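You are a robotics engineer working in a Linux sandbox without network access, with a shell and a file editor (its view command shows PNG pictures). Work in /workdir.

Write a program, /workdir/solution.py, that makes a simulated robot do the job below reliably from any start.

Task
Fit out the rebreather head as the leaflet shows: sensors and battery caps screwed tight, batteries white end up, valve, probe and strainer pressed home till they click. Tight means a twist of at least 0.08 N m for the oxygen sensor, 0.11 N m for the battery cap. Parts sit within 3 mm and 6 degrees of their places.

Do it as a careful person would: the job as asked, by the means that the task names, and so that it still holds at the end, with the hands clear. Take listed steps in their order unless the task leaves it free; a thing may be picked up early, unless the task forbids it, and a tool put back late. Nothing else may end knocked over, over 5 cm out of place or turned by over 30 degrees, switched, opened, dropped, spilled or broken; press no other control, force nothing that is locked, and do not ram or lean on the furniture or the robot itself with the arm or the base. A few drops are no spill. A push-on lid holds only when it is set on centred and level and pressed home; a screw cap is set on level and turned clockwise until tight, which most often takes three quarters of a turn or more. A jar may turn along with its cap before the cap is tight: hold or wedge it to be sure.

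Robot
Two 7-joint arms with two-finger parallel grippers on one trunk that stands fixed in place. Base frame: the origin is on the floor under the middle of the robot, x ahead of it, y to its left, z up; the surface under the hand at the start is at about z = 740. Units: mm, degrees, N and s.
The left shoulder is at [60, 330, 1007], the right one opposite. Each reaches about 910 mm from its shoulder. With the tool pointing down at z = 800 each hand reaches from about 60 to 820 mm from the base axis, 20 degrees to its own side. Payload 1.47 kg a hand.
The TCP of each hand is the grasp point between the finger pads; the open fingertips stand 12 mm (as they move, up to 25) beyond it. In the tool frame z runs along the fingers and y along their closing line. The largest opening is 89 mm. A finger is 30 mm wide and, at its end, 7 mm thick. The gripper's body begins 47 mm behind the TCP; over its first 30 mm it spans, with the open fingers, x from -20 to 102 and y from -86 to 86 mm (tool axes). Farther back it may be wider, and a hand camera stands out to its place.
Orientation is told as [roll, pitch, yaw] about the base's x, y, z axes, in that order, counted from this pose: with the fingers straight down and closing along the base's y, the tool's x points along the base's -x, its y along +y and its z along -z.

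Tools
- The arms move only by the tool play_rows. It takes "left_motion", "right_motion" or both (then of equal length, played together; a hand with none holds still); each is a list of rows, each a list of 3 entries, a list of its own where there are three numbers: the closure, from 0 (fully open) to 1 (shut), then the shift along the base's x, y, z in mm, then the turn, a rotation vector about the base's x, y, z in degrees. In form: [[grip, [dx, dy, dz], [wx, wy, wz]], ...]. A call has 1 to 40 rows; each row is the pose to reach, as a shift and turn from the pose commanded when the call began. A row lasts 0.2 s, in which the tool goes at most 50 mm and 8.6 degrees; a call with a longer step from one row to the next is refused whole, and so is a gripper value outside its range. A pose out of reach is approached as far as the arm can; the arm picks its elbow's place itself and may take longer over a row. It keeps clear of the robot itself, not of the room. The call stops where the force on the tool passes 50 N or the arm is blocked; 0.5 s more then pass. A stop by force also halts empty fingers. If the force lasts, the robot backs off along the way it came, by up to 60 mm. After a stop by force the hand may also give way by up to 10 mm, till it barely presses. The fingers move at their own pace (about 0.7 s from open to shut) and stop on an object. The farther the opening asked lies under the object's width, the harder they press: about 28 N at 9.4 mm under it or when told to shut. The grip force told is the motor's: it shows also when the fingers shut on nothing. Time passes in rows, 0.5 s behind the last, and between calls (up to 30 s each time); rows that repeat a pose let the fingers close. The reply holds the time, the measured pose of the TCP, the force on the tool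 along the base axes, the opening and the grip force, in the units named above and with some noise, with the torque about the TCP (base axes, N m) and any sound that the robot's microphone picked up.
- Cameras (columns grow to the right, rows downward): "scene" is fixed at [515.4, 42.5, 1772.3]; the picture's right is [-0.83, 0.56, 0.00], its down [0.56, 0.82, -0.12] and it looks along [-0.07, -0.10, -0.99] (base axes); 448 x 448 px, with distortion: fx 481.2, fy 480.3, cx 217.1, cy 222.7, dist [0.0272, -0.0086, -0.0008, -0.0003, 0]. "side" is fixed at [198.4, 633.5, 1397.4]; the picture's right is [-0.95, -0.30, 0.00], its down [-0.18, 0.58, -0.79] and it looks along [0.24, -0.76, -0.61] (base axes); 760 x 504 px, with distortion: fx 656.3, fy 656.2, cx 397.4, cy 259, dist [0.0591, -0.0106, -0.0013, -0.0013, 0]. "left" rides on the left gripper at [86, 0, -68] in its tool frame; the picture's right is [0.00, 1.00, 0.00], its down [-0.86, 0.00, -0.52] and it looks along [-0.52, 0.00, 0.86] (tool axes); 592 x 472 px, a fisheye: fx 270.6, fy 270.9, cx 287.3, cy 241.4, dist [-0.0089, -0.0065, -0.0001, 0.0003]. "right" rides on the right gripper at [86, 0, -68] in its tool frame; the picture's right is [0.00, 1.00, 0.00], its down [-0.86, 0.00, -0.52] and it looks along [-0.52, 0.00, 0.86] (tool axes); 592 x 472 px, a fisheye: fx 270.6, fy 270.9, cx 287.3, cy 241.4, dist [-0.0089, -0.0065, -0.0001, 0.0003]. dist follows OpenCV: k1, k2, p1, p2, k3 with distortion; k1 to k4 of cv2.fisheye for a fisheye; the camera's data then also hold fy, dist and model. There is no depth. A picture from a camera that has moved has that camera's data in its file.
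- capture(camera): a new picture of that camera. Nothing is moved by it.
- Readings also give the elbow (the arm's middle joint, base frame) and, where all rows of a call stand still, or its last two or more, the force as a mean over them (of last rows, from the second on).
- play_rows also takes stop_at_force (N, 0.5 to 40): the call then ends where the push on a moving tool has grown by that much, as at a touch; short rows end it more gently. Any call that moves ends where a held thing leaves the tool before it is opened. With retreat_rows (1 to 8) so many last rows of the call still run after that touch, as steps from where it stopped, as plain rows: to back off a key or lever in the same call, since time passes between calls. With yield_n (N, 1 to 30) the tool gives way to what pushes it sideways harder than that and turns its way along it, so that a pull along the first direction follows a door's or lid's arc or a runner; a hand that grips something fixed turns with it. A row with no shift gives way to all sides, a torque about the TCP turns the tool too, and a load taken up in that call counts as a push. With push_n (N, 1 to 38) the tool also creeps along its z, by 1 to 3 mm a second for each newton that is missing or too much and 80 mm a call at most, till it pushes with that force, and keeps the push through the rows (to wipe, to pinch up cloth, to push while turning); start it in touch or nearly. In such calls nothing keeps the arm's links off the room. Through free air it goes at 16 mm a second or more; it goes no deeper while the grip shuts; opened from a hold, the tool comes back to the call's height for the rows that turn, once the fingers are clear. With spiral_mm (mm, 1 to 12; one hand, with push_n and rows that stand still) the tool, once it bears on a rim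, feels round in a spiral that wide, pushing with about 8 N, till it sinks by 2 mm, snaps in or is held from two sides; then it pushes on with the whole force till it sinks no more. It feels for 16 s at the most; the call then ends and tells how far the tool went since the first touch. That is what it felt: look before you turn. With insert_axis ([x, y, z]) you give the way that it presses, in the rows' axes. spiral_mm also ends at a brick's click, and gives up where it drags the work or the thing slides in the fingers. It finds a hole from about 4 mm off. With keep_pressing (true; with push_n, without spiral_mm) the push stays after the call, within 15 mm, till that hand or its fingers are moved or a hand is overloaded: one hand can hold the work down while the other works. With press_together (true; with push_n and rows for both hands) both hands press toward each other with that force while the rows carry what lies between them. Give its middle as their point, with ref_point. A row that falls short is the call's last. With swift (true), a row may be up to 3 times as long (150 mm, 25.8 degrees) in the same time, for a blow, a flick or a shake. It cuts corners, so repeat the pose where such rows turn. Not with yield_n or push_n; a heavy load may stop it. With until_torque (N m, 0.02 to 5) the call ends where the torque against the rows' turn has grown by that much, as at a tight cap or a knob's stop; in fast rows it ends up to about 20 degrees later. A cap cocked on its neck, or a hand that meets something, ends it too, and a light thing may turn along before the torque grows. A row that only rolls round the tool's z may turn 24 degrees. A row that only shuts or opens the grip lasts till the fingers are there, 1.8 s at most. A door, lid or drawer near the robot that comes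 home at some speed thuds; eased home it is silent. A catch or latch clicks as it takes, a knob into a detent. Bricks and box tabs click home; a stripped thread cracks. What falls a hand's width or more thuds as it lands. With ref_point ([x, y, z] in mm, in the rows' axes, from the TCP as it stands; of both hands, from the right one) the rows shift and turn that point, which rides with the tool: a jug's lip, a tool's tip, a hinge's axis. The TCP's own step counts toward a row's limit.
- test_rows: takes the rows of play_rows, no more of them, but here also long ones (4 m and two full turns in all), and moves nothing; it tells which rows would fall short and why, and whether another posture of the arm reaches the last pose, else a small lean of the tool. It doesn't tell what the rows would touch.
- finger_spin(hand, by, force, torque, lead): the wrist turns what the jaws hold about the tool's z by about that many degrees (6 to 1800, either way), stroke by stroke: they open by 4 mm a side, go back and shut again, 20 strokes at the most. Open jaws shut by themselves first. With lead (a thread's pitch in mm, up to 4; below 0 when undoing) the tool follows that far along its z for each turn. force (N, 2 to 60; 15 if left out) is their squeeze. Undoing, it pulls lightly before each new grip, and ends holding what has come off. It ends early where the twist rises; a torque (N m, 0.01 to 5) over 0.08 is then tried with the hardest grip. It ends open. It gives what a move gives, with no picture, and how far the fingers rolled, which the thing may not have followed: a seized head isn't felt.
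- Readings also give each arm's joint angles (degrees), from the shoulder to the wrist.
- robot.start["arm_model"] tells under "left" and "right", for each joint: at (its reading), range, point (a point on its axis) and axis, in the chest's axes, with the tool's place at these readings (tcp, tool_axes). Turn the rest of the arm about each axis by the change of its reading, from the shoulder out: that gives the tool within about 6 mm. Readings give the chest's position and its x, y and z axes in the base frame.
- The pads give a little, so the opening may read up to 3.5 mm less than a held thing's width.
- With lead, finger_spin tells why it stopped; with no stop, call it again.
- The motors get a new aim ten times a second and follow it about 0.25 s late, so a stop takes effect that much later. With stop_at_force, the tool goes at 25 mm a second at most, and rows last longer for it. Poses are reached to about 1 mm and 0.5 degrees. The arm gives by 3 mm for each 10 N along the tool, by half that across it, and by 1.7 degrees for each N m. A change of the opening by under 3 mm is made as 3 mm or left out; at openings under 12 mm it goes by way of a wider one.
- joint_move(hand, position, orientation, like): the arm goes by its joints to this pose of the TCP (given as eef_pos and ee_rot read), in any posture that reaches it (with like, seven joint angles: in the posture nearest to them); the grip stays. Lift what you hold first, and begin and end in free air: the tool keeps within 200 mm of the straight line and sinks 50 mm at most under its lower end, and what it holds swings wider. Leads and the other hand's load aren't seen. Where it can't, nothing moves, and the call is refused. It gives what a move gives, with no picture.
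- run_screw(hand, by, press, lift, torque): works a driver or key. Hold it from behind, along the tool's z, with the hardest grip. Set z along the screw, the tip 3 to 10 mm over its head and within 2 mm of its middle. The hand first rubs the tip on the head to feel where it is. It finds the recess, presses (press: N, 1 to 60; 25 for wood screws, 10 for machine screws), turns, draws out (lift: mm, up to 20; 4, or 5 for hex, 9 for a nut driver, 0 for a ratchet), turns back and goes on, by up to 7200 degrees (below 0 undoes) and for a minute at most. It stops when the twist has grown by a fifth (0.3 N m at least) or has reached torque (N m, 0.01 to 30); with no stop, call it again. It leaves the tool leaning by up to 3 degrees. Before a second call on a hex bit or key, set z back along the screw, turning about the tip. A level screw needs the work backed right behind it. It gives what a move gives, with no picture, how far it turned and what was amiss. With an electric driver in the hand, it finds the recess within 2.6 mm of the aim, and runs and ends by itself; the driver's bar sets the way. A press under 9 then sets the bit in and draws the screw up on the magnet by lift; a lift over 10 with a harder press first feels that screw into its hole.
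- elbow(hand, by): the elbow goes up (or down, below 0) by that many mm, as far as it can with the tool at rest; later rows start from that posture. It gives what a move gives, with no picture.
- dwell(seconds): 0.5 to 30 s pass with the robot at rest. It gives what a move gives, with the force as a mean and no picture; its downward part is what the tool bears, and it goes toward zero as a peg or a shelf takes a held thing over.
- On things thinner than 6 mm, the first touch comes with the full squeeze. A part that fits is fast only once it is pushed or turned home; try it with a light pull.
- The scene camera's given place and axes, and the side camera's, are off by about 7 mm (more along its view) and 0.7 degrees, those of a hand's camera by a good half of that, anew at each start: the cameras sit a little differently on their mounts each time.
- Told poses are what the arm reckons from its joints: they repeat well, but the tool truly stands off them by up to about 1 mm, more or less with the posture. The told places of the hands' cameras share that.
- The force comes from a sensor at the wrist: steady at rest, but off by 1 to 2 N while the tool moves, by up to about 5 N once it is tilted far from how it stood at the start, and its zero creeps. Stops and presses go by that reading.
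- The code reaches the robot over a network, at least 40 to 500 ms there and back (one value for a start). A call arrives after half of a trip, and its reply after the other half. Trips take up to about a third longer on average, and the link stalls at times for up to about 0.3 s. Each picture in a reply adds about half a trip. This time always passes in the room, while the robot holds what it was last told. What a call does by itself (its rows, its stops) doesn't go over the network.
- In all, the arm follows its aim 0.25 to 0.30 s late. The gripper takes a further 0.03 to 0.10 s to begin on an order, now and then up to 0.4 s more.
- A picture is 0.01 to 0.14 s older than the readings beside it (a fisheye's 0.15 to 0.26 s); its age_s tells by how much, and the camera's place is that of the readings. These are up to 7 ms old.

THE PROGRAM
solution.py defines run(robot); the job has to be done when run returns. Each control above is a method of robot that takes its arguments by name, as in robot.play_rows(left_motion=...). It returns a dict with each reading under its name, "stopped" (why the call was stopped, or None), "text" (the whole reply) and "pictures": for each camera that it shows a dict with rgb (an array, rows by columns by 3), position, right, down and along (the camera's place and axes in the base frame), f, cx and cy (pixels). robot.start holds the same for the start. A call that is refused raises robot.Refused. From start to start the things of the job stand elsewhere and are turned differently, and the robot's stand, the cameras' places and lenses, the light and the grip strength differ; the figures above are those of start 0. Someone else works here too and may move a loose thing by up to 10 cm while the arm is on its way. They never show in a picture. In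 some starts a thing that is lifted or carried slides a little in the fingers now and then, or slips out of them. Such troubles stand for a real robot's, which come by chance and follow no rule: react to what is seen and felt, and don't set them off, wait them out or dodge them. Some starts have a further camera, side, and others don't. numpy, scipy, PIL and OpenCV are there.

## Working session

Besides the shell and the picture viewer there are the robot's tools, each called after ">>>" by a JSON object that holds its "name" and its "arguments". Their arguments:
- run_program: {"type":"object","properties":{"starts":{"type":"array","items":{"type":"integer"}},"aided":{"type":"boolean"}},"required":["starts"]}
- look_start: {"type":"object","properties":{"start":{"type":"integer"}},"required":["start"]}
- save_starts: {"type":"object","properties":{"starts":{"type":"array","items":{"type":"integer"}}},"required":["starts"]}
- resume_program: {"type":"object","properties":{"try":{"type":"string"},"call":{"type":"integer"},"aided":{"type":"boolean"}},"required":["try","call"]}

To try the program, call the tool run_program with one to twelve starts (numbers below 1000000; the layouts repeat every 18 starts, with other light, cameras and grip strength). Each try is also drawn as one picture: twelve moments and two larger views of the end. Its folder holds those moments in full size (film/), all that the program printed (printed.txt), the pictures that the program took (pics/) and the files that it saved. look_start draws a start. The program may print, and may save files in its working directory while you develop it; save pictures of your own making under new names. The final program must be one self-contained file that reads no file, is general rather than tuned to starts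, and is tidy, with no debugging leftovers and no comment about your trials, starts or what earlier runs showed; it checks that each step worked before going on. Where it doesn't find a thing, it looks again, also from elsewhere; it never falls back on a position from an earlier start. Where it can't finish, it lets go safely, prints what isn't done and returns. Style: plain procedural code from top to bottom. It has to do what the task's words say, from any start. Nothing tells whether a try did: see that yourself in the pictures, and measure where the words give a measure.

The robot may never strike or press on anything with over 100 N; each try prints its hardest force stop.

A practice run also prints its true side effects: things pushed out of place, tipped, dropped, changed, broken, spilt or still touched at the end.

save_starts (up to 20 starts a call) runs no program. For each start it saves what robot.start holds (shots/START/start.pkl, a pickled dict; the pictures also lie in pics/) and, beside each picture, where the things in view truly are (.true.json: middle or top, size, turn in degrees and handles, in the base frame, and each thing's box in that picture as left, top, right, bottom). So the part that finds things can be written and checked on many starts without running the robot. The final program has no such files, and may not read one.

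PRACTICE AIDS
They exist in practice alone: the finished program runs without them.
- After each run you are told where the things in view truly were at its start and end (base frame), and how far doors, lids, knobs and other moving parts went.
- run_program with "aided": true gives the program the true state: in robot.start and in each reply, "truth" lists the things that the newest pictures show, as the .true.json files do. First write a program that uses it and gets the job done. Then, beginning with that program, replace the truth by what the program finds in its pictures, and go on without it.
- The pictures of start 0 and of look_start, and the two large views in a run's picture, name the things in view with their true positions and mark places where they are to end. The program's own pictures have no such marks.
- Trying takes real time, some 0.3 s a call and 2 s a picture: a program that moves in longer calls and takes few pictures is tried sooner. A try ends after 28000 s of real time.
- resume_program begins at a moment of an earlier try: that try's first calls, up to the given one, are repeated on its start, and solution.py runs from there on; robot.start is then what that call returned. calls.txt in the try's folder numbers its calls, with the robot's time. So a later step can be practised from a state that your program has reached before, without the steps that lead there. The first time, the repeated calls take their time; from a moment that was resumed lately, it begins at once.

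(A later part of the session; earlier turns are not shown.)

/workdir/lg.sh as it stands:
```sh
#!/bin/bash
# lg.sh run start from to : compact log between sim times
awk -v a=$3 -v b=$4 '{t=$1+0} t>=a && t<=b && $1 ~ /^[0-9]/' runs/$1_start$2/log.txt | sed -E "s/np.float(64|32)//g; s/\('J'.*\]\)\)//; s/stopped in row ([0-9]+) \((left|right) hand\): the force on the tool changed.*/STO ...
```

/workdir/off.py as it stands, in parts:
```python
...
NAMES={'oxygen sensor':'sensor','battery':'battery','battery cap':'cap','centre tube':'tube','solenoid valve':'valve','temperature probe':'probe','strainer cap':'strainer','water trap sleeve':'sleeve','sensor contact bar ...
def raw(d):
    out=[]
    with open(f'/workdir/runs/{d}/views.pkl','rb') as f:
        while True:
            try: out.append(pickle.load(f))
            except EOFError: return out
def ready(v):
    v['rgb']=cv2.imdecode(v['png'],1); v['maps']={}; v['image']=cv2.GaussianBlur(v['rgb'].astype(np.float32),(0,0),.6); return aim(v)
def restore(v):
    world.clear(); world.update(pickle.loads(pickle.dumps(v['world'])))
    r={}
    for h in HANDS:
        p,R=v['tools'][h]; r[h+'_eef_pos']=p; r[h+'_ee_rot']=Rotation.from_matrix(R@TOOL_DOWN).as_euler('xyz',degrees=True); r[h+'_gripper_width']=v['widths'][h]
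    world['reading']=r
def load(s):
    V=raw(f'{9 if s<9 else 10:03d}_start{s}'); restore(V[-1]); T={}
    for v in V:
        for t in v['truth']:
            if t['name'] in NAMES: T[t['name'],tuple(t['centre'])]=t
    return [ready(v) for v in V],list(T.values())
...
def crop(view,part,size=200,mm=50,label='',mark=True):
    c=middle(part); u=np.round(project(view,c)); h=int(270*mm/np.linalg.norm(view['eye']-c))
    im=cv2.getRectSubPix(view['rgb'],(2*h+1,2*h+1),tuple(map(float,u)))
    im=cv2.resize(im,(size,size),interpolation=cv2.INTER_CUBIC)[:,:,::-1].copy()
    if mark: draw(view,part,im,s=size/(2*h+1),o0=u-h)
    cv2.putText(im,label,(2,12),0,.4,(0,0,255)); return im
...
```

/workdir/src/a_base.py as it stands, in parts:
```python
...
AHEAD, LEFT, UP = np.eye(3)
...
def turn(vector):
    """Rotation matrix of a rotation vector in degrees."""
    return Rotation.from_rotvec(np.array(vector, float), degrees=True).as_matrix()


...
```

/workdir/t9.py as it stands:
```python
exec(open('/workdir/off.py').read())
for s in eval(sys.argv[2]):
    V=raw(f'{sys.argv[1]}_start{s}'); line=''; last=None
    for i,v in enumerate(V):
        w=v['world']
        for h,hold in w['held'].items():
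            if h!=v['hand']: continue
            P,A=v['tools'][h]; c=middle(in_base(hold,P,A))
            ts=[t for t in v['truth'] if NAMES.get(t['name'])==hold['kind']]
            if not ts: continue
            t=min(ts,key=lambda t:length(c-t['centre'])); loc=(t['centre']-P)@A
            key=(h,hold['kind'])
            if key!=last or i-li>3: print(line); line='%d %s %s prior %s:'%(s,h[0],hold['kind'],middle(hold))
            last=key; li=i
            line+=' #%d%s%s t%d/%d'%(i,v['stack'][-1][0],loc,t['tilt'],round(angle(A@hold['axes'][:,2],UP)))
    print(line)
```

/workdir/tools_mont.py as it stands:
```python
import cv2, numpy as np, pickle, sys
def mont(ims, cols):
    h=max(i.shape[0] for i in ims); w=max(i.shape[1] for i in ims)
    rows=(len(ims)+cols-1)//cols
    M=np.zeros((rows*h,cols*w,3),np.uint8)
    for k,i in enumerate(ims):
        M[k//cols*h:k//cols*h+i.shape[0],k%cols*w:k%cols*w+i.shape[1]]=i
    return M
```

```bash
cd /workdir; python3 t9.py 011 "[0,1,9]" 2>&1 | cut -c1-330; for s in 0 1 3 5 7 9 10 14 17; do echo == $s; cat runs/011_start$s/printed.txt | cut -c1-110 | head -14; done
```

```text
0 r sensor prior [-10.6   0.2  16.8]: #20h[-11.7   0.3  17.4] t50/51
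0 l sensor prior [ 0.1 -0.  29. ]: #21h[-0.   0.8 30.1] t50/51 #23s[-0.1  0.2 29.9] t0/0 #24s[-0.   0.8 31.9] t1/0
0 r sensor prior [-14.    0.1  17.2]: #38h[-15.7   0.   17.3] t44/45
0 l sensor prior [ 0.   0.  29.1]: #39h[ 0.   0.5 28.8] t44/45 #41s[ 0.4  0.7 29.5] t1/0 #42s[ 0.1  0.2 29. ] t1/0
0 l sensor prior [-13.9   0.1  17.7]: #49h[-15.    0.4  17.9] t45/45
0 r sensor prior [ 0.3 -0.1 28.6]: #52h[ 0.7 -0.6 29.2] t45/47 #53s[ 1.1  0.1 29.1] t2/0 #54s[ 0.8 -0.6 28.8] t2/0
0 r bar prior [ 0.5  0.  21.5]: #67s[ 1.8 -0.8 19. ] t7/0 #68s[ 1.8 -1.1 19.1] t7/0
0 r valve prior [-3.5 -0.  17.7]: #75h[-4.4  0.  19.3] t48/50
0 l valve prior [-0.   0.1 36.7]: #76h[-0.6  0.4 38.2] t48/49 #78s[-0.4  0.1 37.8] t3/0 #79s[-0.1  0.2 37.4] t3/0 #80s[-0.2 -0.  38.4] t2/0 #81s[ 0.1  0.7 38.3] t3/0
0 r probe prior [ 6.5  0.  20.1]: #94h[ 6.1 -0.4 19.5] t47/45
0 l probe prior [-6.1  0.  19.8]: #111h[-6.   0.6 20.1] t45/45
0 r probe prior [ 0.1 -0.  36.7]: #114h[ 0.8 -0.6 38.9] t45/46 #115s[ 0.6  0.  39.3] t1/0 #116s[ 0.2  0.2 38.6] t2/0 #117s[ 0.2 -0.3 39.3] t3/0 #118s[ 0.9 -0.5 39.3] t3/0
0 l battery prior [ 0.3 -0.1 46.2]: #122s[ 0.6  0.8 45.9] t0/0 #123s[ 1.3  0.7 46.3] t0/0
0 l battery prior [-1.  -0.1 46.4]: #127s[-0.2  1.2 45.9] t1/0 #128s[-0.7  0.6 45.6] t0/0
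0 l cap prior [-0.3  0.  26.8]: #132s[ 0.4  1.  25.8] t0/0 #133s[ 0.4  0.6 25.6] t1/0 #134s[ 0.1  0.9 25.8] t6/0 #135s[-0.1  0.9 25.6] t6/0
0 r cap prior [-0.1 -0.  26.4]: #140s[ 0.4 -0.7 24.7] t0/0 #141s[-0.4 -0.3 24.3] t4/0
0 l tube prior [ 0.6  0.  46.6]: #146s[ 0.4  0.5 47.2] t0/0 #147s[ 1.   0.1 47.6] t1/0
0 r sleeve prior [ 0.  -0.1 29.3]: #151s[-0.3  0.2 29.5] t0/0 #152s[ 0.6 -0.  29.7] t1/0
0 r strainer prior [-0.9  0.  21.1]: #156s[ 0.3  0.  21.3] t0/0 #157s[ 0.4 -0.5 21.5] t1/0

1 r sensor prior [-11.2  -0.2  16.7]: #20h[-11.2  -0.1  17. ] t49/50
1 l sensor prior [-0.1 -0.  28.5]: #21h[ 0.   0.3 27.8] t49/50 #23s[ 0.  -0.1 28.4] t1/0 #24s[-0.4 -0.3 28. ] t1/0
1 l sensor prior [-10.8   0.   16.7]: #29h[-12.    0.   16.9] t47/50
1 r sensor prior [ 0.5  0.1 28.3]: #32h[ 0.1 -0.6 28.6] t48/49 #33s[-0.2 -0.1 28.6] t1/0 #34s[ 0.5 -0.3 28.9] t1/0
1 r sensor prior [14.  -0.1 17.8]: #40h[13.8 -0.5 19.1] t47/45
1 l sensor prior [14.1 -0.2 14.5]: #49h[15.4 -0.6 14.9] t43/45
1 l sensor prior [14.2  0.  14.8]: #59h[14.5 -0.2 14.9] t44/45
1 l sensor prior [13.9 -0.2 14.5]: #69h[15.4 -0.4 14.8] t42/45
1 l sensor prior [13.5  0.  14.6]: #87h[15.8 -0.  15. ] t42/45

9 l sensor prior [-14.4  -0.1  17.9]: #19h[-15.2  -0.6  18.9] t44/45
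9 r sensor prior [ 0.1  0.2 28.5]: #22h[-1.2 -1.7 29. ] t44/46 #23s[ 0.2 -1.2 27.4] t1/0 #24s[ 0.4 -1.  28.3] t1/0
9 l sensor prior [-14.1   0.1  22.7]: #29h[-14.8   0.3  23.3] t50/50
9 r sensor prior [ 0.7  0.1 28.3]: #32h[ 0.3 -1.2 28.6] t50/52 #33s[ 1.2 -1.2 28.3] t2/0 #34s[ 0.9 -1.7 27.7] t1/0
9 l sensor prior [-20.1  -0.1  16.8]: #39h[-21.7   0.3  17.7] t41/40
9 r sensor prior [ 0.7  0.1 28.9]: #42h[-0.4 -1.3 28.6] t40/43 #43s[ 1.5 -1.3 27.8] t2/0 #44s[ 0.8 -1.2 28.1] t1/0
9 l bar prior [ 0.2 -0.  21.8]: #89s[ 0.3 -0.  19.3] t0/0 #90s[ 0.3 -0.5 19.9] t0/0
9 l valve prior [-6.8 -0.1 15.7]: #102h[-7.3  0.3 16.2] t45/46
9 r valve prior [ 0.5 -0.1 36.3]: #105h[ 0.6 -0.8 38. ] t45/46 #106s[ 0.1  0.2 37.5] t1/0 #107s[ 0.3  0.6 37.6] t4/0
9 r probe prior [12.6  0.  19.6]: #113h[13.  -1.7 20.5] t47/49
9 l probe prior [-6.4  0.1 19.7]: #126h[-6.5 -0.3 20.4] t44/45
9 r probe prior [-0.  -0.1 36.3]: #129h[-0.3 -1.4 39.3] t44/45 #130s[ 2.4 -1.1 37.9] t2/0 #131s[ 1.9 -0.9 37.9] t2/0 #132s[ 1.9 -1.4 38.9] t2/0 #133s[ 1.9 -0.8 38.2] t2/0
9 r battery prior [ 0.1 -0.1 46.2]: #145s[ 0.2 -1.  44.9] t0/0 #146s[-0.4 -1.6 44.8] t1/0 #147s[ 1.5 -1.5 45.1] t3/0 #148s[ 1.3 -1.2 45. ] t3/0 #149s[ 1.  -2.4 42.7] t2/0 #150s[ 0.4 -1.9 43.6] t2/0 #151s[-0.1 -2.3 41.5] t1/0 #152s[ 0.2 -2.3 41.7] t2/0
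9 r battery prior [-0.2  0.1 46.7]: #161s[-0.7 -1.3 45. ] t0/0 #162s[-0.2 -1.9 45.6] t2/0 #163s[-1.2 -2.  45. ] t0/0 #164s[-1.5 -1.2 44.8] t1/0 #165s[-1.2 -1.3 43.1] t1/0 #166s[-1.2 -1.7 42.6] t1/0 #167s[ 1.  -1.7 41.6] t3/0 #168s[ 0.7 -2.  41.6] t2/0
9 r battery prior [ 0.1  0.1 46.7]: #177s[ 0.3 -1.3 45.2] t0/0 #178s[ 0.1 -2.4 45.5] t1/0 #179s[ 1.5 -1.8 45.4] t6/0 #180s[ 2.1 -2.2 45. ] t3/0 #181s[-0.9 -1.4 43.5] t3/0 #182s[-0.6 -1.7 43.9] t2/0 #183s[-1.3 -2.  41.8] t1/0 #184s[-1.  -1.9 42.1] t0/0
== 0
middle sensor: the hands cannot meet
right sensor: the sensor is not seen in its place
valve: the valve did not click
probe: the probe lies badly in the right hand
probe: the hands cannot meet
The head is fitted out.
== 1
right sensor: the sensor lies badly in the right hand
right sensor: the sensor lies badly in the left hand
right sensor: the sensor lies badly in the left hand
right sensor: the sensor lies badly in the left hand
right sensor: the hands cannot meet
right sensor: the sensor lies badly in the left hand
Not done: right sensor, contact bar, valve, probe, left battery, right battery, left cap, right cap, tube, sle
== 3
left sensor: the sensor lies badly in the left hand
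right sensor: the hands cannot meet
right sensor: the sensor did not come tight
right sensor: the sensor is out of reach
right sensor: the sensor is out of reach
right sensor: the sensor is out of reach
right sensor: the sensor is out of reach
Not done: right sensor, contact bar, valve, probe, left battery, right battery, left cap, right cap, tube, sle
== 5
middle sensor: the sensor lies badly in the right hand
middle sensor: the sensor lies badly in the right hand
middle sensor: the sensor lies badly in the right hand
middle sensor: the sensor lies badly in the right hand
middle sensor: the sensor lies badly in the right hand
middle sensor: the sensor lies badly in the right hand
Not done: middle sensor, right sensor, contact bar, valve, probe, left battery, right battery, left cap, right
== 7
left sensor: the hands cannot meet
contact bar: the bar is not seen in its place
contact bar: no bar is to be seen
     ~^^^^^^^^^
  File "solution.py", line 1757, in fill
    view = look(hand)
  File "solution.py", line 1837, in look
    reply = world["robot"].capture(camera=hand); listen(reply)
    return self._answer()
           ~~~~~~~~~~~~^^
Refused: no such camera
== 9
right sensor: the sensor is not seen in its place
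right sensor: the sensor is not seen in its place
right sensor: the sensor is not seen in its place
right sensor: the sensor is not seen in its place
right sensor: the sensor is not seen in its place
valve: the hands cannot meet
probe: the probe lies badly in the right hand
probe: the probe did not click
left battery: the battery did not go into its socket
left battery: the battery did not go into its socket
left battery: the battery slipped out of the right hand
     ~^^^^^^^^^
  File "solution.py", line 1757, in fill
    view = look(hand)
== 10
left sensor: the sensor is not seen in its place
right sensor: the sensor lies badly in the right hand
valve: the valve lies badly in the right hand
valve: the valve lies badly in the right hand
valve: the valve lies badly in the right hand
valve: the valve lies badly in the right hand
valve: the valve lies badly in the right hand
valve: the valve lies badly in the right hand
Not done: valve, probe, left battery, right battery, left cap, right cap, tube, sleeve, strainer
== 14
middle sensor: the sensor is not seen in its place
contact bar: the bar is not seen in its place
     ~^^^^^^^^^
  File "solution.py", line 1757, in fill
    view = look(hand)
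  File "solution.py", line 1837, in look
    reply = world["robot"].capture(camera=hand); listen(reply)
    return self._answer()
           ~~~~~~~~~~~~^^
Refused: no such camera

== 17
left sensor: the hands cannot meet
left sensor: the sensor lies badly in the right hand
valve: the valve is not seen in its place
     ~^^^^^^^^^
  File "solution.py", line 1757, in fill
    view = look(hand)
  File "solution.py", line 1837, in look
    reply = world["robot"].capture(camera=hand); listen(reply)
    return self._answer()
           ~~~~~~~~~~~~^^
Refused: no such camera
```

```bash
cd /workdir; grep -n "battery" runs/011_start9/log.txt | head -30 | cut -c1-200; ./lg.sh 011 9 1040 1165 170
```

```text
54:            battery c[ 703.5 -393.8  748.9] a[0.0, -1.0, -0.01] e0.85 c0.90 err [-0.5  0.2 -0.1] tilt 90.8/90
55:            battery c[ 606.5 -203.   782.9] a[-0.0, 0.0, 1.0] e0.79 c0.86 err [ 0.5 -0.  -0.1] tilt 0.3/0
251:            battery c[ 703.7 -394.5  748.9] a[0.0, -1.0, -0.02] e0.85 c0.91 err [-0.3 -0.5 -0.1] tilt 91.1/90
252:            battery c[ 606.1 -204.1  782.8] a[0.0, -0.01, 1.0] e0.86 c0.81 err [ 0.1 -1.1 -0.2] tilt 0.6/0
293:            battery c[ 703.7 -394.8  748.6] a[-0.01, -1.0, -0.02] e0.88 c0.92 err [-0.3 -0.8 -0.4] tilt 90.9/90
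294:            battery c[ 606.3 -204.2  781.7] a[-0.0, 0.01, 1.0] e0.85 c0.80 err [ 0.3 -1.2 -1.3] tilt 0.4/0
335:            battery c[ 703.8 -394.7  748.4] a[-0.0, -1.0, 0.01] e0.87 c0.91 err [-0.2 -0.7 -0.6] tilt 89.4/90
336:            battery c[ 606.5 -204.2  781.5] a[-0.0, 0.02, 1.0] e0.79 c0.81 err [ 0.5 -1.2 -1.5] tilt 1.1/0
377:            battery c[ 703.9 -394.6  749.1] a[-0.0, -1.0, -0.02] e0.87 c0.91 err [-0.1 -0.6  0.1] tilt 91.0/90
378:            battery c[ 606.6 -204.4  782.2] a[-0.0, 0.0, 1.0] e0.82 c0.83 err [ 0.6 -1.4 -0.8] tilt 0.2/0
424:            battery c[ 703.5 -394.6  748.7] a[-0.0, -1.0, -0.01] e0.87 c0.92 err [-0.5 -0.6 -0.3] tilt 90.6/90
425:            battery c[ 606.  -204.1  782.6] a[0.01, -0.01, 1.0] e0.84 c0.82 err [-0.  -1.1 -0.4] tilt 0.7/0
517:            battery c[ 703.3 -394.2  748.6] a[-0.0, -1.0, -0.02] e0.86 c0.91 err [-0.7 -0.2 -0.4] tilt 91.1/90
518:            battery c[ 606.1 -203.9  781.7] a[0.0, -0.0, 1.0] e0.86 c0.76 err [ 0.1 -0.9 -1.3] tilt 0.3/0
633:            battery c[ 703.3 -394.1  748.9] a[0.0, -1.0, -0.01] e0.86 c0.91 err [-0.7 -0.1 -0.1] tilt 90.4/90
635:            battery c[ 606.  -204.1  781.7] a[0.0, 0.0, 1.0] e0.86 c0.75 err [ 0.  -1.1 -1.3] tilt 0.2/0
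757:            battery c[ 703.5 -394.4  748.2] a[-0.01, -1.0, -0.0] e0.87 c0.92 err [-0.5 -0.4 -0.8] tilt 90.3/90
759:            battery c[ 606.3 -203.7  781.5] a[0.01, -0.0, 1.0] e0.90 c0.75 err [ 0.3 -0.7 -1.5] tilt 0.4/0
775:1203.8  > fill ['left battery']
782:1213.4    < inspect cpu 0.8 battery c[ 606.7 -204.3  782.4] a[0.0, -0.0, 1.0] e0.84 c0.87 err [ 0.7 -1.3 -0.6] tilt 0.0/0
789:1221.8   > set_in ['right', 'left battery']
835:1290.8   ! set_in the battery did not go into its socket
836:1290.8  ! fill the battery did not go into its socket
842:1299.0  > survey ['left battery']
858:1313.9   < seen_in_place cpu 0.2 ('left battery', np.False_)
859:1313.9   < seen_in_place cpu 0.1 ('left battery', np.False_)
865:            battery c[ 703.6 -394.5  748.7] a[-0.0, -1.0, -0.0] e0.86 c0.91 err [-0.4 -0.5 -0.3] tilt 90.2/90
866:            battery c[ 489.3 -125.7  783.3] a[0.01, -0.0, 1.0] e0.80 c0.85 err [-0.7 -0.7  0.3] tilt 0.5/0
868:1313.9  > fill ['left battery']
876:1334.5    < inspect cpu 0.7 battery c[ 490.3 -126.4  782.3] a[-0.0, 0.0, 1.0] e0.78 c0.84 err [ 0.3 -1.4 -0.7] tilt 0.0/0
1042.6 . r 10 {stop_at_force: 5} [595.4, -290.0, 776.2] [0.1, 0.1, -88.8] F [0.5, 1.2, 0.5] w 65.3 
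1044.2 . r 1 [595.3, -290.0, 776.2] [0.1, 0.1, -88.8] F [0.3, 1.1, 0.3] w 49.3 
1045.4 . r 3 [595.4, -290.3, 801.6] [0.1, 0.1, -88.8] F [0.3, 0.9, 0.1] w 49.3 foot 42.5 
1045.4 > put_down [right]
1050.3 . r 15 {swift: True} [493.1, -125.7, 803.2] [0.1, -10.1, -89.8] F [0.5, 0.5, 0.5] w 49.3 
1052.9 . r 9 {stop_at_force: 3} [493.7, -126.0, 775.6] [0.1, -10.1, -89.8] F [-0.1, 1.3, 0.1] w 49.3 foot 16.9 STOP9
1054.0 . r 1 [493.7, -125.9, 775.6] [0.1, -10.1, -89.8] F [-0.1, 1.0, 0.4] w 56.1 
1055.1 . r 2 [493.4, -118.2, 820.0] [0.1, -10.0, -89.8] F [-0.2, 0.5, 0.2] w 56.1 
1055.1 < plan ((9.5), (left, array([ 493.7, -129.9, 756.5]), hold p[ 0. 0. 61.] pitch 0.0 roll 0.0 e-1.00))
1055.1 > pick [left]
1060.3 . r 16 {swift: True} [370.4, -499.7, 997.2] [-0.1, -0.1, 151.0] F [0.2, 0.6, 0.2] w 56.1 
1065.1 . l 17 {swift: True} [493.3, -129.9, 876.7] [-0.1, -0.2, 90.0] F [0.2, -1.9, -0.4] w 31.3 
1065.1 look l #124
1069.2 . l 16 {swift: True} [463.7, -129.6, 823.0] [0.1, 10.3, -179.9] F [0.4, -1.9, -0.3] w 31.3 
1069.2 look l #125
1069.2 < inspect probe c[ 493.9 -128.6 759. ] a[1.0, 0.02, -0.01] e0.62 c0.91 err [ 0.9 0.4 -0. ] tilt 90.4/90
1075.2 . l 23 {swift: True} [487.4, -129.2, 823.9] [0.1, 0.5, 1.1] F [0.2, -1.9, -0.3] w 31.3 
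1075.2 grasp hold p[18. 0. 20.] pitch -90.0 roll 0.0 e-1.00 lean 0
1075.2 > close_on [left]
1077.9 . l 10 {stop_at_force: 5} [487.6, -128.6, 778.7] [0.1, 0.5, 1.1] F [0.3, -1.9, -0.3] w 31.3 
1079.0 . l 1 [487.7, -128.6, 778.7] [0.1, 0.5, 1.1] F [0.3, -1.9, -0.4] w 15.0 
1080.2 . l 3 [488.1, -127.8, 804.6] [0.1, 0.5, 1.1] F [0.3, -1.9, -0.5] w 15.0 foot 45.5 
1080.2 > hand_over [left]
1086.7 . l 27 {swift: True} [573.4, 135.3, 910.8] [-0.1, -45.3, -90.1] F [0.2, -2.0, -0.5] w 15.0 
1091.1 . r 16 {swift: True} [573.0, 49.9, 970.3] [-44.7, 0.2, -179.8] F [0.7, 0.6, 0.4] w 31.3 
1091.1 look l #126
1091.1 look r #127
1091.1 < measure_hold (hold p[15.6 -0.3 20.9] pitch -90.6 roll 0.7 e0.65, err [ 0.4 -2.2 1.2] tilt 45.3/44)
1092.8 . r 2 [574.3, 66.8, 949.6] [-45.2, -0.5, -179.8] F [-0.1, 1.0, 0.7] w 31.3 
1092.8 grasp hold p[ 0. 0. 61.] pitch 0.0 roll 0.0 e-1.00 lean 45
1092.8 > close_on [right]
1095.0 . r 8 {stop_at_force: 5} [574.0, 87.1, 927.4] [-45.6, -0.7, -179.8] F [0.3, 1.4, 0.3] w 31.3 
1096.2 . r 1 [573.8, 87.8, 927.5] [-45.6, -0.7, -179.8] F [0.7, 0.7, 0.8] w 15.0 
1097.3 . l 1 [573.4, 135.3, 910.7] [-0.1, -45.3, -90.1] F [0.4, -1.9, -0.3] w 30.3 
1099.2 . l 6 [573.0, 177.7, 953.4] [-0.1, -45.3, -90.1] F [0.3, -1.9, -0.4] w 30.3 
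1099.2 look l #128
1099.2 look r #129
1099.2 < measure_hold (hold p[ 0.9 0.4 61.1] pitch -1.3 roll 0.2 e0.58, err [ 0.6 -3.1 0.6] tilt 45.8/44)
1099.2 > set_in [right, probe]
1102.9 . l 12 {swift: True} [370.6, 500.3, 997.2] [-0.1, 0.0, -151.2] F [0.5, -1.9, -0.5] w 30.3 
1105.8 . r 11 {swift: True} [695.5, -103.7, 926.0] [0.2, -1.4, -140.3] F [0.4, 1.2, 0.5] w 15.0 
1105.8 look r #130
1105.8 < fit_head ((0.6), head [630.9 -81. 739.6 -0.1]
1105.8 < measure_hold (hold p[ 1.4 0.4 61.2] pitch -1.5 roll 0.3 e0.61, err [-0.2 -2.3 1.3] tilt 0.2/2)
1108.8 . r 8 [696.7, -104.2, 877.9] [0.2, -1.4, -140.3] F [0.4, 0.7, 0.7] w 15.0 foot 77.1 
1108.8 look r #131
1108.8 < fit_head ((0.61), head [630.7 -81.1 739.3 -0.2]
1108.8 < measure_hold (hold p[-1.2 0.8 65.5] pitch 1.2 roll -0.3 e0.66, err [-1.1 -2.9 -3.1] tilt 2.7/2)
1110.9 . r 4 [695.7, -104.9, 873.7] [-0.1, 1.1, -140.1] F [0.4, 1.1, 0.2] w 15.0 foot 68.8 
1112.5 . r 8 {stop_at_force: 4} [695.9, -104.7, 867.6] [-0.1, 1.1, -140.1] F [0.6, 0.8, 0.8] w 15.0 foot 62.7 STOP5
1114.2 . r 5 [695.9, -104.8, 887.9] [-0.1, 1.1, -140.1] F [0.3, 1.4, 0.4] w 15.0 foot 83.0 
1114.2 look r #132
1114.2 < fit_head ((0.62), head [630.9 -81. 739.7 -0.2]
1114.2 < measure_hold (hold p[-1.3 0.9 65.5] pitch 1.4 roll -0.6 e0.66, err [-0.6 -3.2 -2.2] tilt 0.6/2)
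1116.4 . r 4 [696.5, -105.7, 882.1] [-0.5, 1.5, -140.1] F [0.4, 0.7, -0.2] w 15.0 foot 76.9 
1116.4 look r #133
1116.4 < fit_head ((0.61), head [630.7 -81. 739.3 -0.3]
1116.4 < measure_hold (hold p[-1.3 1. 65.6] pitch 1.6 roll -0.8 e0.67, err [-1. -2.7 -3. ] tilt 0.3/2)
1118.5 . r 4 [696.4, -105.2, 873.8] [-1.0, 1.7, -140.1] F [0.4, 1.2, 0.5] w 15.0 foot 68.9 
1120.3 . r 8 {stop_at_force: 4} [696.6, -105.3, 867.8] [-1.0, 1.7, -140.1] F [0.7, 1.2, 1.6] w 15.0 foot 62.9 STOP5
1129.1 . r 2 {push_n: 8, spiral_mm: 4} [700.2, -102.9, 863.0] [-0.9, 1.5, -140.1] F [0.7, 1.6, 2.1] w 15.0 foot 58.1 stopped in row 2 (right hand): it sank and bears agai
1130.9 . r 5 {stop_at_force: 7} [698.8, -103.8, 859.6] [-0.8, 2.1, -140.1] F [0.0, 0.5, 0.3] w 15.0 foot 54.7 STOP5
1133.9 . r 12 {push_n: 20, yield_n: 2} [700.0, -103.3, 859.7] [-0.7, 2.4, -140.0] F [-2.2, -0.2, 20.7] w 15.0 foot 54.8 
1135.8 . r 1 [700.0, -103.4, 859.8] [-0.7, 2.4, -140.0] F [0.5, 0.7, 0.2] w 21.8 
1137.7 . r 6 [695.6, -105.3, 870.7] [-1.1, 1.0, -140.0] F [0.4, 0.8, 0.6] w 21.8 
1138.9 > press_home [right, probe]
1141.4 . r 9 {swift: True} [696.4, -105.8, 889.3] [-0.1, -0.2, -160.1] F [0.5, 1.1, 0.5] w 21.8 
1141.4 look r #134
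1141.4 < fit_head ((0.6), head [630.5 -81.1 739.5 -0.2]
1143.4 . r 1 [696.4, -105.8, 889.3] [-0.1, -0.2, -160.1] F [0.7, 1.2, 0.3] w 0.0 
1144.3 . r 1 [696.1, -105.1, 881.3] [-0.1, 0.2, -160.1] F [0.4, 0.6, 0.9] w 0.0 
1148.0 . r 15 {stop_at_force: 24} [699.7, -104.4, 871.5] [0.0, 1.2, -160.1] F [-5.4, -1.0, 23.5] w 0.0 
1148.8 . r 1 [694.6, -105.8, 869.5] [0.0, 0.6, -160.2] F [-0.4, 0.1, 9.2] w 0.0 
1152.4 . r 9 {stop_at_force: 36} [697.8, -105.1, 868.9] [0.0, 1.0, -160.1] F [-11.2, -3.3, 30.2] w 0.0 
1153.3 . r 1 [696.2, -105.0, 869.1] [0.0, 0.9, -160.2] F [-0.9, -0.2, 14.0] w 0.0 
1155.9 . r 4 [694.0, -106.5, 882.5] [-0.2, 0.2, -159.8] F [0.3, 0.8, 0.2] w 50.3 
1157.1 ! press_home the probe did not click
1157.1 ! fill the probe did not click
1157.1 > survey [probe]
1159.6 . l 6 {swift: True} [369.4, 500.0, 997.1] [-0.1, 0.0, -151.2] F [0.4, -1.8, -0.6] w 88.4 
1163.7 . r 17 {swift: True} [370.3, -499.4, 996.5] [0.1, 0.0, 151.2] F [0.5, 1.0, 0.6] w 88.4 
```

```bash
cd /workdir; ./lg.sh 011 9 1203 1291 170 | sed -E 's/\{[^}]*\}//' | cut -c1-140; grep -h "calibrate" runs/011_start*/log.txt | sed -E "s/np.float(64|32)//g" | cut -c1-200
```

```text
1203.8 look r #142
1203.8 < fit_head ((0.62), head [631.1 -80.8 739.5 -0.2]
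1203.8 < seen_in_place (probe, np.True_)
1203.8 > fill [left battery]
1203.8 < plan ((0.4), (right, array([ 606.3, -203.7, 781.5]), None))
1203.8 > pick [right]
1209.8 . r 11  [606.4, -203.8, 887.0] [0.3, -0.3, 107.2] F [0.2, 1.1, 0.2] w 34.0 
1209.8 look r #143
1213.4 . r 13  [606.8, -203.9, 873.3] [-0.6, -0.2, -162.3] F [0.3, 1.4, 0.5] w 34.0 
1213.4 look r #144
1213.4 < inspect battery c[ 606.7 -204.3 782.4] a[0.0, -0.0, 1.0] e0.84 c0.87 err [ 0.7 -1.3 -0.6] tilt 0.0/0
1216.9 . r 10  [606.7, -204.8, 873.8] [-0.1, 0.4, -164.8] F [0.1, 1.0, 0.6] w 34.0 
1216.9 grasp hold p[ 0. 0. 79.] pitch 0.0 roll 0.0 e-1.00 lean 0
1216.9 > close_on [right]
1219.5 . r 10  [606.6, -203.9, 828.5] [-0.1, 0.0, -164.8] F [0.0, 0.8, 0.6] w 34.0 
1220.6 . r 1 [606.5, -203.9, 828.6] [-0.1, 0.0, -164.8] F [-0.3, 1.0, 0.8] w 18.4 
1221.8 . r 3 [606.4, -203.9, 853.8] [0.0, -0.2, -164.8] F [-0.3, 1.2, -0.5] w 18.4 foot 35.7 
1221.8 > set_in [right, left battery]
1225.0 . r 12  [659.2, -26.9, 949.9] [0.1, 0.1, -150.2] F [0.0, 1.1, -0.2] w 18.4 
1225.0 look r #145
1225.0 < fit_head ((0.71), head [630.7 -81. 739.2 0. ]
1225.0 < measure_hold (hold p[ 2.4 0.3 75.4] pitch 0.6 roll -0.5 e0.60, err [2.7 0.4 2. ] tilt 0.8/0)
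1227.3 . r 5 [655.9, -28.9, 929.8] [-0.6, 0.7, -150.2] F [0.0, 0.8, -0.2] w 18.4 foot 115.2 
1227.3 look r #146
1227.3 < fit_head ((0.66), head [631.2 -81. 739.1 -0.1]
1227.3 < measure_hold (hold p[ 2.2 0.3 75.4] pitch 0.8 roll -0.4 e0.63, err [3.5 0. 2. ] tilt 0.2/1)
1229.4 . r 4 [657.0, -29.7, 921.2] [-0.6, 0.6, -150.2] F [-0.1, 1.3, 0.3] w 18.4 foot 106.7 
1232.7 . r 21  [657.5, -28.2, 889.5] [-0.6, 0.7, -150.2] F [2.5, 2.3, -1.9] w 18.4 foot 75.1 STOP13
1234.0 . r 11  [657.6, -28.3, 888.0] [-0.6, 0.7, -150.2] F [2.6, 2.2, -0.8] w 18.4 foot 73.6 STOP3
1236.0 . r 7 [656.3, -28.7, 937.1] [-0.6, 0.6, -150.2] F [-0.1, 1.1, -0.7] w 18.4 foot 122.6 
1236.0 look r #147
1236.0 < fit_head ((0.66), head [630.9 -81.1 739.2 0.1]
1236.0 < measure_hold (hold p[ 5.5 0.4 71.6] pitch 0.4 roll -0.4 e0.63, err [4.6 0.6 6.1] tilt 0.3/3)
1238.3 . r 4 [654.1, -30.0, 926.0] [-0.1, 0.6, -150.2] F [-0.3, 1.0, -0.3] w 18.4 foot 115.3 
1238.3 look r #148
1238.3 < fit_head ((0.65), head [630.8 -81. 739.2 0. ]
1238.3 < measure_hold (hold p[ 5.6 0.5 71.5] pitch 0.4 roll -0.5 e0.61, err [4.5 1. 6. ] tilt 0.5/3)
1240.5 . r 4 [654.0, -30.4, 920.4] [-0.6, 0.3, -150.2] F [-0.5, 0.5, 4.2] w 18.4 foot 109.6 
1241.7 . r 22  [654.5, -30.1, 920.2] [-0.6, 0.7, -150.2] F [-0.3, 1.0, 0.9] w 18.4 foot 109.5 STOP3
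1252.4 . r 2  [656.2, -40.0, 918.6] [-0.7, 0.8, -150.1] F [-0.3, 1.6, 8.6] w 18.4 foot 107.9 [the right tool went since the first touch: [2.
1254.1 . r 5 [655.4, -41.1, 924.7] [-0.6, 0.3, -150.2] F [0.4, 1.2, -0.4] w 18.4 foot 113.9 
1254.1 look r #149
1254.1 < fit_head ((0.67), head [630.7 -81.4 739.1 -0. ]
1254.1 < measure_hold (hold p[ 3.7 -1.3 71.3] pitch 1.4 roll 1.3 e0.53, err [4. 0.1 3.9] tilt 2.2/2)
1256.3 . r 4 [654.3, -29.5, 925.6] [1.3, 1.3, -150.3] F [-0.2, 1.2, 0.6] w 18.4 foot 115.3 
1256.3 look r #150
1256.3 < fit_head ((0.67), head [631. -81.3 739.2 -0.1]
1256.3 < measure_hold (hold p[ 3.9 -1.2 71.3] pitch 1.3 roll 1.2 e0.58, err [4.3 0.9 4.9] tilt 0.1/2)
1258.5 . r 4 [653.8, -29.7, 918.9] [1.3, 1.2, -150.3] F [-0.5, 0.9, 2.9] w 18.4 foot 108.5 
1259.8 . r 22  [653.5, -29.5, 918.6] [1.3, 1.3, -150.3] F [0.1, 1.6, 1.3] w 18.0 foot 108.2 STOP3
1276.3 . r 2  [654.8, -36.7, 917.0] [1.6, 2.0, -150.4] F [2.2, 0.4, 8.1] w 18.0 foot 106.7 [the right tool went since the first touch: [1.1,
1277.9 . r 5 [652.0, -35.6, 923.5] [1.3, 1.3, -150.3] F [-0.1, 1.1, 0.1] w 18.0 foot 113.1 
1277.9 look r #151
1277.9 < fit_head ((0.67), head [630.9 -81.3 739.1 -0.2]
1277.9 < measure_hold (hold p[ 2.1 -0.6 69.3] pitch 3.6 roll 0.6 e0.58, err [4.6 0.3 4.7] tilt 2.4/1)
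1279.9 . r 4 [652.4, -30.1, 923.6] [0.5, 3.7, -150.3] F [0.3, 1.4, 0.2] w 18.0 foot 115.4 
1279.9 look r #152
1279.9 < fit_head ((0.66), head [630.8 -81.3 739.1 0. ]
1279.9 < measure_hold (hold p[ 2.2 -0.5 69.2] pitch 3.5 roll 0.5 e0.60, err [4.1 0.1 5.2] tilt 0.2/2)
1282.1 . r 4 [654.3, -30.2, 916.0] [0.5, 4.0, -150.3] F [1.3, 2.7, 2.2] w 18.0 foot 108.0 
1284.3 . r 21  [654.1, -29.6, 899.5] [0.5, 3.8, -150.3] F [4.0, 3.3, -0.6] w 18.0 foot 91.5 STOP8
1288.4 . r 16  [656.6, -28.3, 867.8] [0.4, 4.1, -150.2] F [1.6, 2.5, 1.1] w 18.0 foot 59.8 STOP16
1290.8 . r 9 [656.6, -28.5, 928.6] [0.5, 4.2, -150.2] F [0.1, 1.3, 0.1] w 18.0 foot 120.6 
1290.8 ! set_in the battery did not go into its socket
1290.8 ! fill the battery did not go into its socket
1290.8 > put_down [right]
  27.0   < calibrate cpu 0.3 ((0.9), [-3.88, 1.3, -3.76, -0.36, -0.08, 0.06], 'head [530.2 -28.7 740.3   0. ] true ([530.0, -30.0, 797.0], -90.0)')
  44.4   < calibrate cpu 0.3 ((0.9), [5.79, -1.23, -6.81, -0.17, -0.07, -0.46], 'head [530.3 -30.2 740.    0. ] true ([530.0, -30.0, 797.0], -90.0)')
  27.2   < calibrate cpu 0.3 ((0.89), [4.4, -2.63, -2.91, 0.08, 0.25, 0.18], 'head [580.1  20.2 739.8  -0.1] true ([580.0, 20.0, 797.0], -90.0)')
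  45.5   < calibrate cpu 0.3 ((0.89), [-0.43, 2.73, 6.68, -0.49, -0.2, 0.34], 'head [580.2  19.5 740.1   0.1] true ([580.0, 20.0, 797.0], -90.0)')
  26.9   < calibrate cpu 0.3 ((0.88), [1.61, 1.0, -0.1, -0.29, -0.94, 0.05], 'head [581.2  21.5 740.2   0.2] true ([580.0, 20.0, 797.0], -90.0)')
  45.0   < calibrate cpu 0.3 ((0.9), [0.7, 1.99, -4.67, 0.04, 0.2, 0.12], 'head [580.1  20.3 740.    0.3] true ([580.0, 20.0, 797.0], -90.0)')
  26.5   < calibrate cpu 0.2 ((0.89), [2.02, -2.58, 3.81, -0.36, 0.21, 0.22], 'head [ 530.5 -129.9  740.9   -0. ] true ([530.0, -130.0, 797.0], -90.0)')
  43.6   < calibrate cpu 0.3 ((0.9), [-1.3, -4.19, -2.85, -0.19, -0.28, 0.05], 'head [ 530.3 -129.5  740.9    0.2] true ([530.0, -130.0, 797.0], -90.0)')
  30.2   < calibrate cpu 0.3 ((0.86), [1.11, 0.71, -6.09, -0.32, 0.28, -0.12], 'head [680.5 -79.3 740.3  -0.1] true ([680.0, -80.0, 797.0], -90.0)')
  50.0   < calibrate cpu 0.3 ((0.91), [-0.25, -5.07, 10.1, 0.11, 0.43, 0.09], 'head [680.  -79.6 740.2   0.1] true ([680.0, -80.0, 797.0], -90.0)')
  26.8   < calibrate cpu 0.3 ((0.92), [-1.06, 4.76, -1.43, -0.3, 0.68, -0.14], 'head [580.  -79.8 740.8  -0.1] true ([580.0, -80.0, 797.0], -90.0)')
  44.9   < calibrate cpu 0.4 ((0.87), [-0.25, -1.46, 2.56, -0.27, -0.07, 0.25], 'head [579.3 -79.7 739.8   0.1] true ([580.0, -80.0, 797.0], -90.0)')
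  28.4   < calibrate cpu 0.3 ((0.9), [-1.5, 3.13, -7.31, -0.18, 0.55, -0.27], 'head [630.9 -79.4 739.3   0.1] true ([630.0, -80.0, 797.0], -90.0)')
  47.4   < calibrate cpu 0.3 ((0.9), [0.87, -2.58, -2.05, -0.45, -0.07, -0.05], 'head [629.8 -79.9 740.3   0.1] true ([630.0, -80.0, 797.0], -90.0)')
  27.8   < calibrate cpu 0.3 ((0.89), [2.13, -2.04, 5.66, 0.05, -0.16, 0.58], 'head [679.6 -30.6 739.6   0.1] true ([680.0, -30.0, 797.0], -90.0)')
  46.7   < calibrate cpu 0.3 ((0.92), [-0.01, 3.73, 1.78, -0.02, -0.23, -0.08], 'head [680.  -30.1 740.5  -0.1] true ([680.0, -30.0, 797.0], -90.0)')
  27.1   < calibrate cpu 0.3 ((0.86), [-0.68, -1.7, 0.04, -0.24, 0.19, -0.06], 'head [630.2 -79.7 740.3   0.1] true ([630.0, -80.0, 797.0], -90.0)')
  45.6   < calibrate cpu 0.3 ((0.88), [0.06, 0.95, -0.78, -0.18, 0.42, -0.52], 'head [630.7 -81.2 739.4  -0.2] true ([630.0, -80.0, 797.0], -90.0)')
```

```bash
cd /workdir; ./lg.sh 011 9 1180 1204 200 | grep -v "look\|c\[" | cut -c1-170; grep -h "heard" runs/011_start*/log.txt | sed -E "s/np.float(64|32)//g; s/\('J'.*\]\)\)//" | cut -c1-200; grep -h "push_n': 2" runs/011_start*/log.txt | cut -c1-170
```

```text
1186.3 > press_home [probe]
1189.2 . l 11 {swift: True} [369.7, 500.0, 997.0] [0.2, -0.1, -151.4] F [0.4, -1.7, -0.5] w 88.4 
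1192.4 . r 12 {swift: True} [696.4, -103.8, 888.8] [-0.1, 0.1, -160.4] F [0.1, 0.8, 0.8] w 88.4 
1192.4 < fit_head ((0.59), head [630.8 -80.8 739.5 -0.2]
1194.3 . r 1 [696.4, -103.7, 889.0] [-0.1, 0.1, -160.4] F [-0.1, 1.0, 1.0] w 0.0 
1195.2 . r 1 [696.8, -104.5, 881.8] [-0.1, 0.0, -159.9] F [0.7, 1.0, 0.8] w 0.0 
1199.0 . r 16 {stop_at_force: 24} [698.5, -104.9, 864.6] [0.0, 0.6, -159.9] F [-3.8, -0.4, 16.2] w 0.0 [heard: snap]
1199.9 . r 1 [694.5, -105.1, 868.3] [-0.1, 0.1, -159.9] F [-0.1, 1.0, 0.4] w 0.0 
1202.7 . r 5 [696.9, -105.3, 894.1] [-0.1, 0.0, -159.9] F [-0.2, 1.0, 0.3] w 50.0 
1203.8 < fit_head ((0.62), head [631.1 -80.8 739.5 -0.2]
1203.8 < seen_in_place (probe, np.True_)
1203.8 > fill [left battery]
1203.8 < plan ((0.4), (right, array([ 606.3, -203.7, 781.5]), None))
1203.8 > pick [right]
 844.7    . play_r r 10 {'stop_at_force': 36} [597.2, -9.1, 869.5] [-0.2, 0.7, -150.0] F [-6.5, -4.9, 26.1] w 0.0    ['heard: snap']
1041.8   . play_r r 12 {'push_n': 20, 'yield_n': 2} [595.0, -54.8, 854.0] [-0.1, 4.6, -149.9] F [0.6, -1.5, 18.4] w 14.8  foot 47.9  ['heard: snap']
1463.5   . play_r r 12 {'push_n': 20, 'yield_n': 2} [543.9, -29.7, 888.5] [0.0, -1.1, -150.0] F [-2.3, -2.4, 19.4] w 37.7  foot 119.0  ['heard: snap']
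 818.9   . play_r l 12 {'push_n': 25, 'yield_n': 2} [739.4, -53.7, 851.2] [0.3, 23.2, 150.6] F [-2.4, 1.5, 22.7] w 24.4  foot 53.1  ['heard: snap']
 946.0    . play_r r 9 {'stop_at_force': 36} [695.0, -57.8, 869.7] [-0.1, 6.2, -159.7] F [-3.6, 2.3, 21.1] w 0.0    ['heard: snap']
1199.0    . play_r r 16 {'stop_at_force': 24} [698.5, -104.9, 864.6] [0.0, 0.6, -159.9] F [-3.8, -0.4, 16.2] w 0.0    ['heard: snap']
 778.5   . play_r l 12 {'push_n': 25, 'yield_n': 2} [601.8, -9.5, 858.2] [1.7, -4.1, 150.2] F [1.3, 2.3, 23.6] w 24.4  foot 53.6  
1041.8   . play_r r 12 {'push_n': 20, 'yield_n': 2} [595.0, -54.8, 854.0] [-0.1, 4.6, -149.9] F [0.6, -1.5, 18.4] w 14.8  foot 47.9  ['heard: snap']
1463.5   . play_r r 12 {'push_n': 20, 'yield_n': 2} [543.9, -29.7, 888.5] [0.0, -1.1, -150.0] F [-2.3, -2.4, 19.4] w 37.7  foot 119.0  ['heard: snap']
 818.9   . play_r l 12 {'push_n': 25, 'yield_n': 2} [739.4, -53.7, 851.2] [0.3, 23.2, 150.6] F [-2.4, 1.5, 22.7] w 24.4  foot 53.1  ['heard: snap']
 926.7   . play_r r 12 {'push_n': 25, 'yield_n': 2} [698.4, -63.1, 859.5] [0.3, -5.1, 100.2] F [-1.4, -0.2, 23.0] w 24.8  foot 53.0  
1133.9   . play_r r 12 {'push_n': 20, 'yield_n': 2} [700.0, -103.3, 859.7] [-0.7, 2.4, -140.0] F [-2.2, -0.2, 20.7] w 15.0  foot 54.8  
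```

```bash
cd /workdir; python3 - <<'E'
import json,glob
seen={}
for f in sorted(glob.glob('shots/*/pics/*.true.json'))+sorted(glob.glob('shots/*/*.true.json')):
    d=json.load(open(f)); T=d['things'] if isinstance(d,dict) else d
    for t in T:
        if t.get('tilt',0)<2 : seen.setdefault(t['name'],set()).add((tuple(t['size']),t.get('centre',[0,0,0])[2]))
for k,v in seen.items(): print(k,sorted(v)[:6])
E
tail -5 runs/011_start0/log.txt | cut -c1-200; ls runs/011_start0 runs/011_start0/film
```

```text
1468.1   < fit_head cpu 0.7 (np.float64(0.72), 'head [530.7 -30.3 739.7   0. ] true ([530.0, -30.0, 797.0], -90.0)')
1468.1   < seen_in_place cpu 0.0 ('strainer', np.True_)
1470.8  . play_r l 6 {'swift': True} [369.8, 499.8, 996.9] [-0.1, -0.3, -151.5] F [0.4, -0.1, -0.2] w 36.8 ('J', [-20, -24, -8, 135, -3, 69, 3], array([366.,  -0.,  75.]))   
1474.8  . play_r r 17 {'swift': True} [369.3, -500.7, 997.6] [0.2, -0.1, 151.3] F [0.1, -0.8, 0.4] w 45.5 ('J', [-42, -24, 11, 135, 5, 69, -4], array([365.,  -0.,  75.]))   
1474.8  END {'left sensor': 53, 'middle sensor': 53, 'right sensor': 53, 'contact bar': 95, 'valve': 53, 'probe': 53, 'left battery': 51, 'right battery': 51, 'left cap': 93, 'right cap': 93, 'tube': 
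runs/011_start0:
calls.txt
film
film.png
log.txt
pics
printed.txt
solution.py
views.pkl

runs/011_start0/film:
00_0s.png
01_32s.png
02_93s.png
03_120s.png
04_209s.png
05_273s.png
06_419s.png
07_569s.png
08_718s.png
09_885s.png
10_1155s.png
11_1475s.pngTraceback (most recent call last):
  File "<stdin>", line 6, in <module>
KeyError: 'size'
```

```bash
cd /workdir; python3 - <<'E'
import json,glob
seen={}
f=sorted(glob.glob('shots/*/pics/*.true.json')+glob.glob('shots/*/*.true.json'))
d=json.load(open(f[0])); T=d['things'] if isinstance(d,dict) else d
print(T[0]); print(T[3])
for g in f:
    d=json.load(open(g)); T=d['things'] if isinstance(d,dict) else d
    for t in T:
        k=[k for k in t if k.startswith('size')]
        if t.get('tilt',0)<2 and k: seen.setdefault(t['name'],set()).add((tuple(t[k[0]]),t.get('centre',[0,0,0])[2]))
for k,v in seen.items(): print(k,sorted(v)[:4])
exec(open('off.py').read())
V=raw('011_start0')
for t in V[-1]['truth']: print({k:v for k,v in t.items() if k!='box'})
E
```

```text
{'name': 'sensor contact bar', 'centre': [490.0, 165.0, 769.0], 'size': [140.0, 24.0, 12.0], 'yaw': -90.0, 'tilt': 0, 'foot_top_z': [763.0, 775.0], 'box': [259, 216, 341, 231]}
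{'name': 'centre tube', 'centre': [539.0, 209.0, 791.0], 'size': [42.0, 42.0, 80.0], 'yaw': -173.0, 'tilt': 0, 'foot_top_z': [751.0, 831.0], 'box': [312, 236, 337, 274]}
sensor contact bar [((140.0, 24.0, 12.0), 769.0)]
battery [((18.0, 18.0, 65.0), 783.0)]
centre tube [((42.0, 42.0, 80.0), 791.0)]
water trap sleeve [((50.0, 50.0, 36.0), 769.0)]
battery cap [((33.0, 33.0, 28.0), 765.0)]
strainer cap [((38.0, 38.0, 17.0), 759.0)]
rebreather head [((176.0, 176.0, 92.0), 797.0)]
rebreather job board [((560.0, 280.0, 29.0), 754.0)]
rebreather head leaflet [((420.0, 193.0, 265.0), 873.0)]
solenoid valve [((25.0, 25.0, 53.0), 778.0)]
oxygen sensor [((29.0, 29.0, 52.0), 778.0)]
{'name': 'sensor contact bar', 'centre': [488.0, -30.0, 839.0], 'size': [140.0, 24.0, 12.0], 'yaw': -90.0, 'tilt': 0, 'foot_top_z': [833.0, 845.0]}
{'name': 'battery', 'centre': [558.0, -84.0, 823.0], 'size': [18.0, 18.0, 65.0], 'yaw': 95.0, 'tilt': 0, 'foot_top_z': [791.0, 856.0]}
{'name': 'battery', 'centre': [558.0, 24.0, 823.0], 'size': [18.0, 18.0, 65.0], 'yaw': 48.0, 'tilt': 0, 'foot_top_z': [791.0, 856.0]}
{'name': 'centre tube', 'centre': [542.0, -30.0, 831.0], 'size': [42.0, 42.0, 80.0], 'yaw': 166.0, 'tilt': 0, 'foot_top_z': [791.0, 871.0]}
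{'name': 'water trap sleeve', 'centre': [542.0, -30.0, 829.0], 'size': [50.0, 50.0, 36.0], 'yaw': -157.0, 'tilt': 0, 'foot_top_z': [811.0, 847.0]}
{'name': 'oxygen sensor', 'centre': [488.0, -86.0, 819.0], 'size': [29.0, 29.0, 52.0], 'yaw': 116.0, 'tilt': 0, 'foot_top_z': [793.0, 845.0]}
{'name': 'oxygen sensor', 'centre': [488.0, -30.0, 819.0], 'size': [29.0, 29.0, 52.0], 'yaw': -128.0, 'tilt': 0, 'foot_top_z': [793.0, 845.0]}
{'name': 'oxygen sensor', 'centre': [488.0, 26.0, 819.0], 'size': [29.0, 29.0, 52.0], 'yaw': -106.0, 'tilt': 0, 'foot_top_z': [793.0, 845.0]}
{'name': 'battery cap', 'centre': [558.0, -84.0, 847.0], 'size': [33.0, 33.0, 28.0], 'yaw': -71.0, 'tilt': 0, 'foot_top_z': [833.0, 861.0]}
{'name': 'battery cap', 'centre': [558.0, 24.0, 847.0], 'size': [33.0, 33.0, 28.0], 'yaw': -43.0, 'tilt': 0, 'foot_top_z': [833.0, 861.0]}
{'name': 'solenoid valve', 'centre': [596.0, -8.0, 820.0], 'size': [25.0, 25.0, 53.0], 'yaw': -131.0, 'tilt': 0, 'foot_top_z': [793.0, 846.0]}
{'name': 'temperature probe', 'centre': [596.0, -54.0, 817.0], 'size': [15.0, 15.0, 49.0], 'yaw': 132.0, 'tilt': 0, 'foot_top_z': [792.0, 841.0]}
{'name': 'strainer cap', 'centre': [542.0, -30.0, 867.0], 'size': [38.0, 38.0, 17.0], 'yaw': 102.0, 'tilt': 0, 'foot_top_z': [859.0, 876.0]}
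{'name': 'rebreather head', 'centre': [530.0, -30.0, 797.0], 'size': [176.0, 176.0, 92.0], 'yaw': -90.0, 'tilt': 0, 'foot_top_z': [751.0, 843.0]}
{'name': 'rebreather job board', 'centre': [505.0, -30.0, 754.0], 'size': [560.0, 280.0, 29.0], 'yaw': -90.0, 'tilt': 0, 'foot_top_z': [740.0, 769.0]}
{'name': 'rebreather head leaflet', 'centre': [776.0, -103.0, 873.0], 'size': [420.0, 193.0, 265.0], 'yaw': -87.0, 'tilt': 0, 'foot_top_z': [740.0, 1005.0]}
```

```bash
cd /workdir; cat > u1.py <<'E'
exec(open('/workdir/off.py').read())
V=raw('011_start0')
for i,v in enumerate(V):
    if 62<=i<=72 or 108<=i<=119 or 73<=i<=80: print(i,v['hand'],v['stack'][-2:],end='; ')
ims=[]
def tp(v,kind):
    t=[t for t in v['truth'] if NAMES.get(t['name'])==kind][0]; return t
for i in (64,65,66,67,68,69):
    v=V[i]; restore(v); ready(v); t=tp(v,'bar')
    p=dict(kind='bar',position=np.array(t['centre'])-6*UP,axes=turn((t['yaw']+90)*UP))
    ims.append(crop(v,p,420,75,str(i),mark=False))
cv2.imwrite('v/u1.png',np.vstack([np.hstack(ims[:3]),np.hstack(ims[3:])]))
E
python3 u1.py
```

```text
62 right ['survey']; 63 right ['fill', 'screw_tight']; 64 right ['fill']; 65 right ['pick', 'inspect']; 66 right ['pick', 'inspect']; 67 right ['fill', 'set_in']; 68 right ['fill', 'set_in']; 69 right ['fill']; 70 right ['pick', 'inspect']; 71 right ['pick', 'inspect']; 72 right ['pick', 'inspect']; 73 right ['pick', 'inspect']; 74 left ['fill', 'hand_over']; 75 right ['fill', 'hand_over']; 76 left ['fill', 'hand_over']; 77 right ['fill', 'hand_over']; 78 left ['fill', 'set_in']; 79 left ['fill', 'set_in']; 80 left ['fill', 'set_in']; 108 right ['survey']; 109 left ['pick', 'inspect']; 110 left ['pick', 'inspect']; 111 left ['fill', 'hand_over']; 112 right ['fill', 'hand_over']; 113 left ['fill', 'hand_over'];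 114 right ['fill', 'hand_over']; 115 right ['fill', 'set_in']; 116 right ['fill', 'set_in']; 117 right ['fill', 'set_in']; 118 right ['fill', 'set_in']; 119 right ['fill']; 
```

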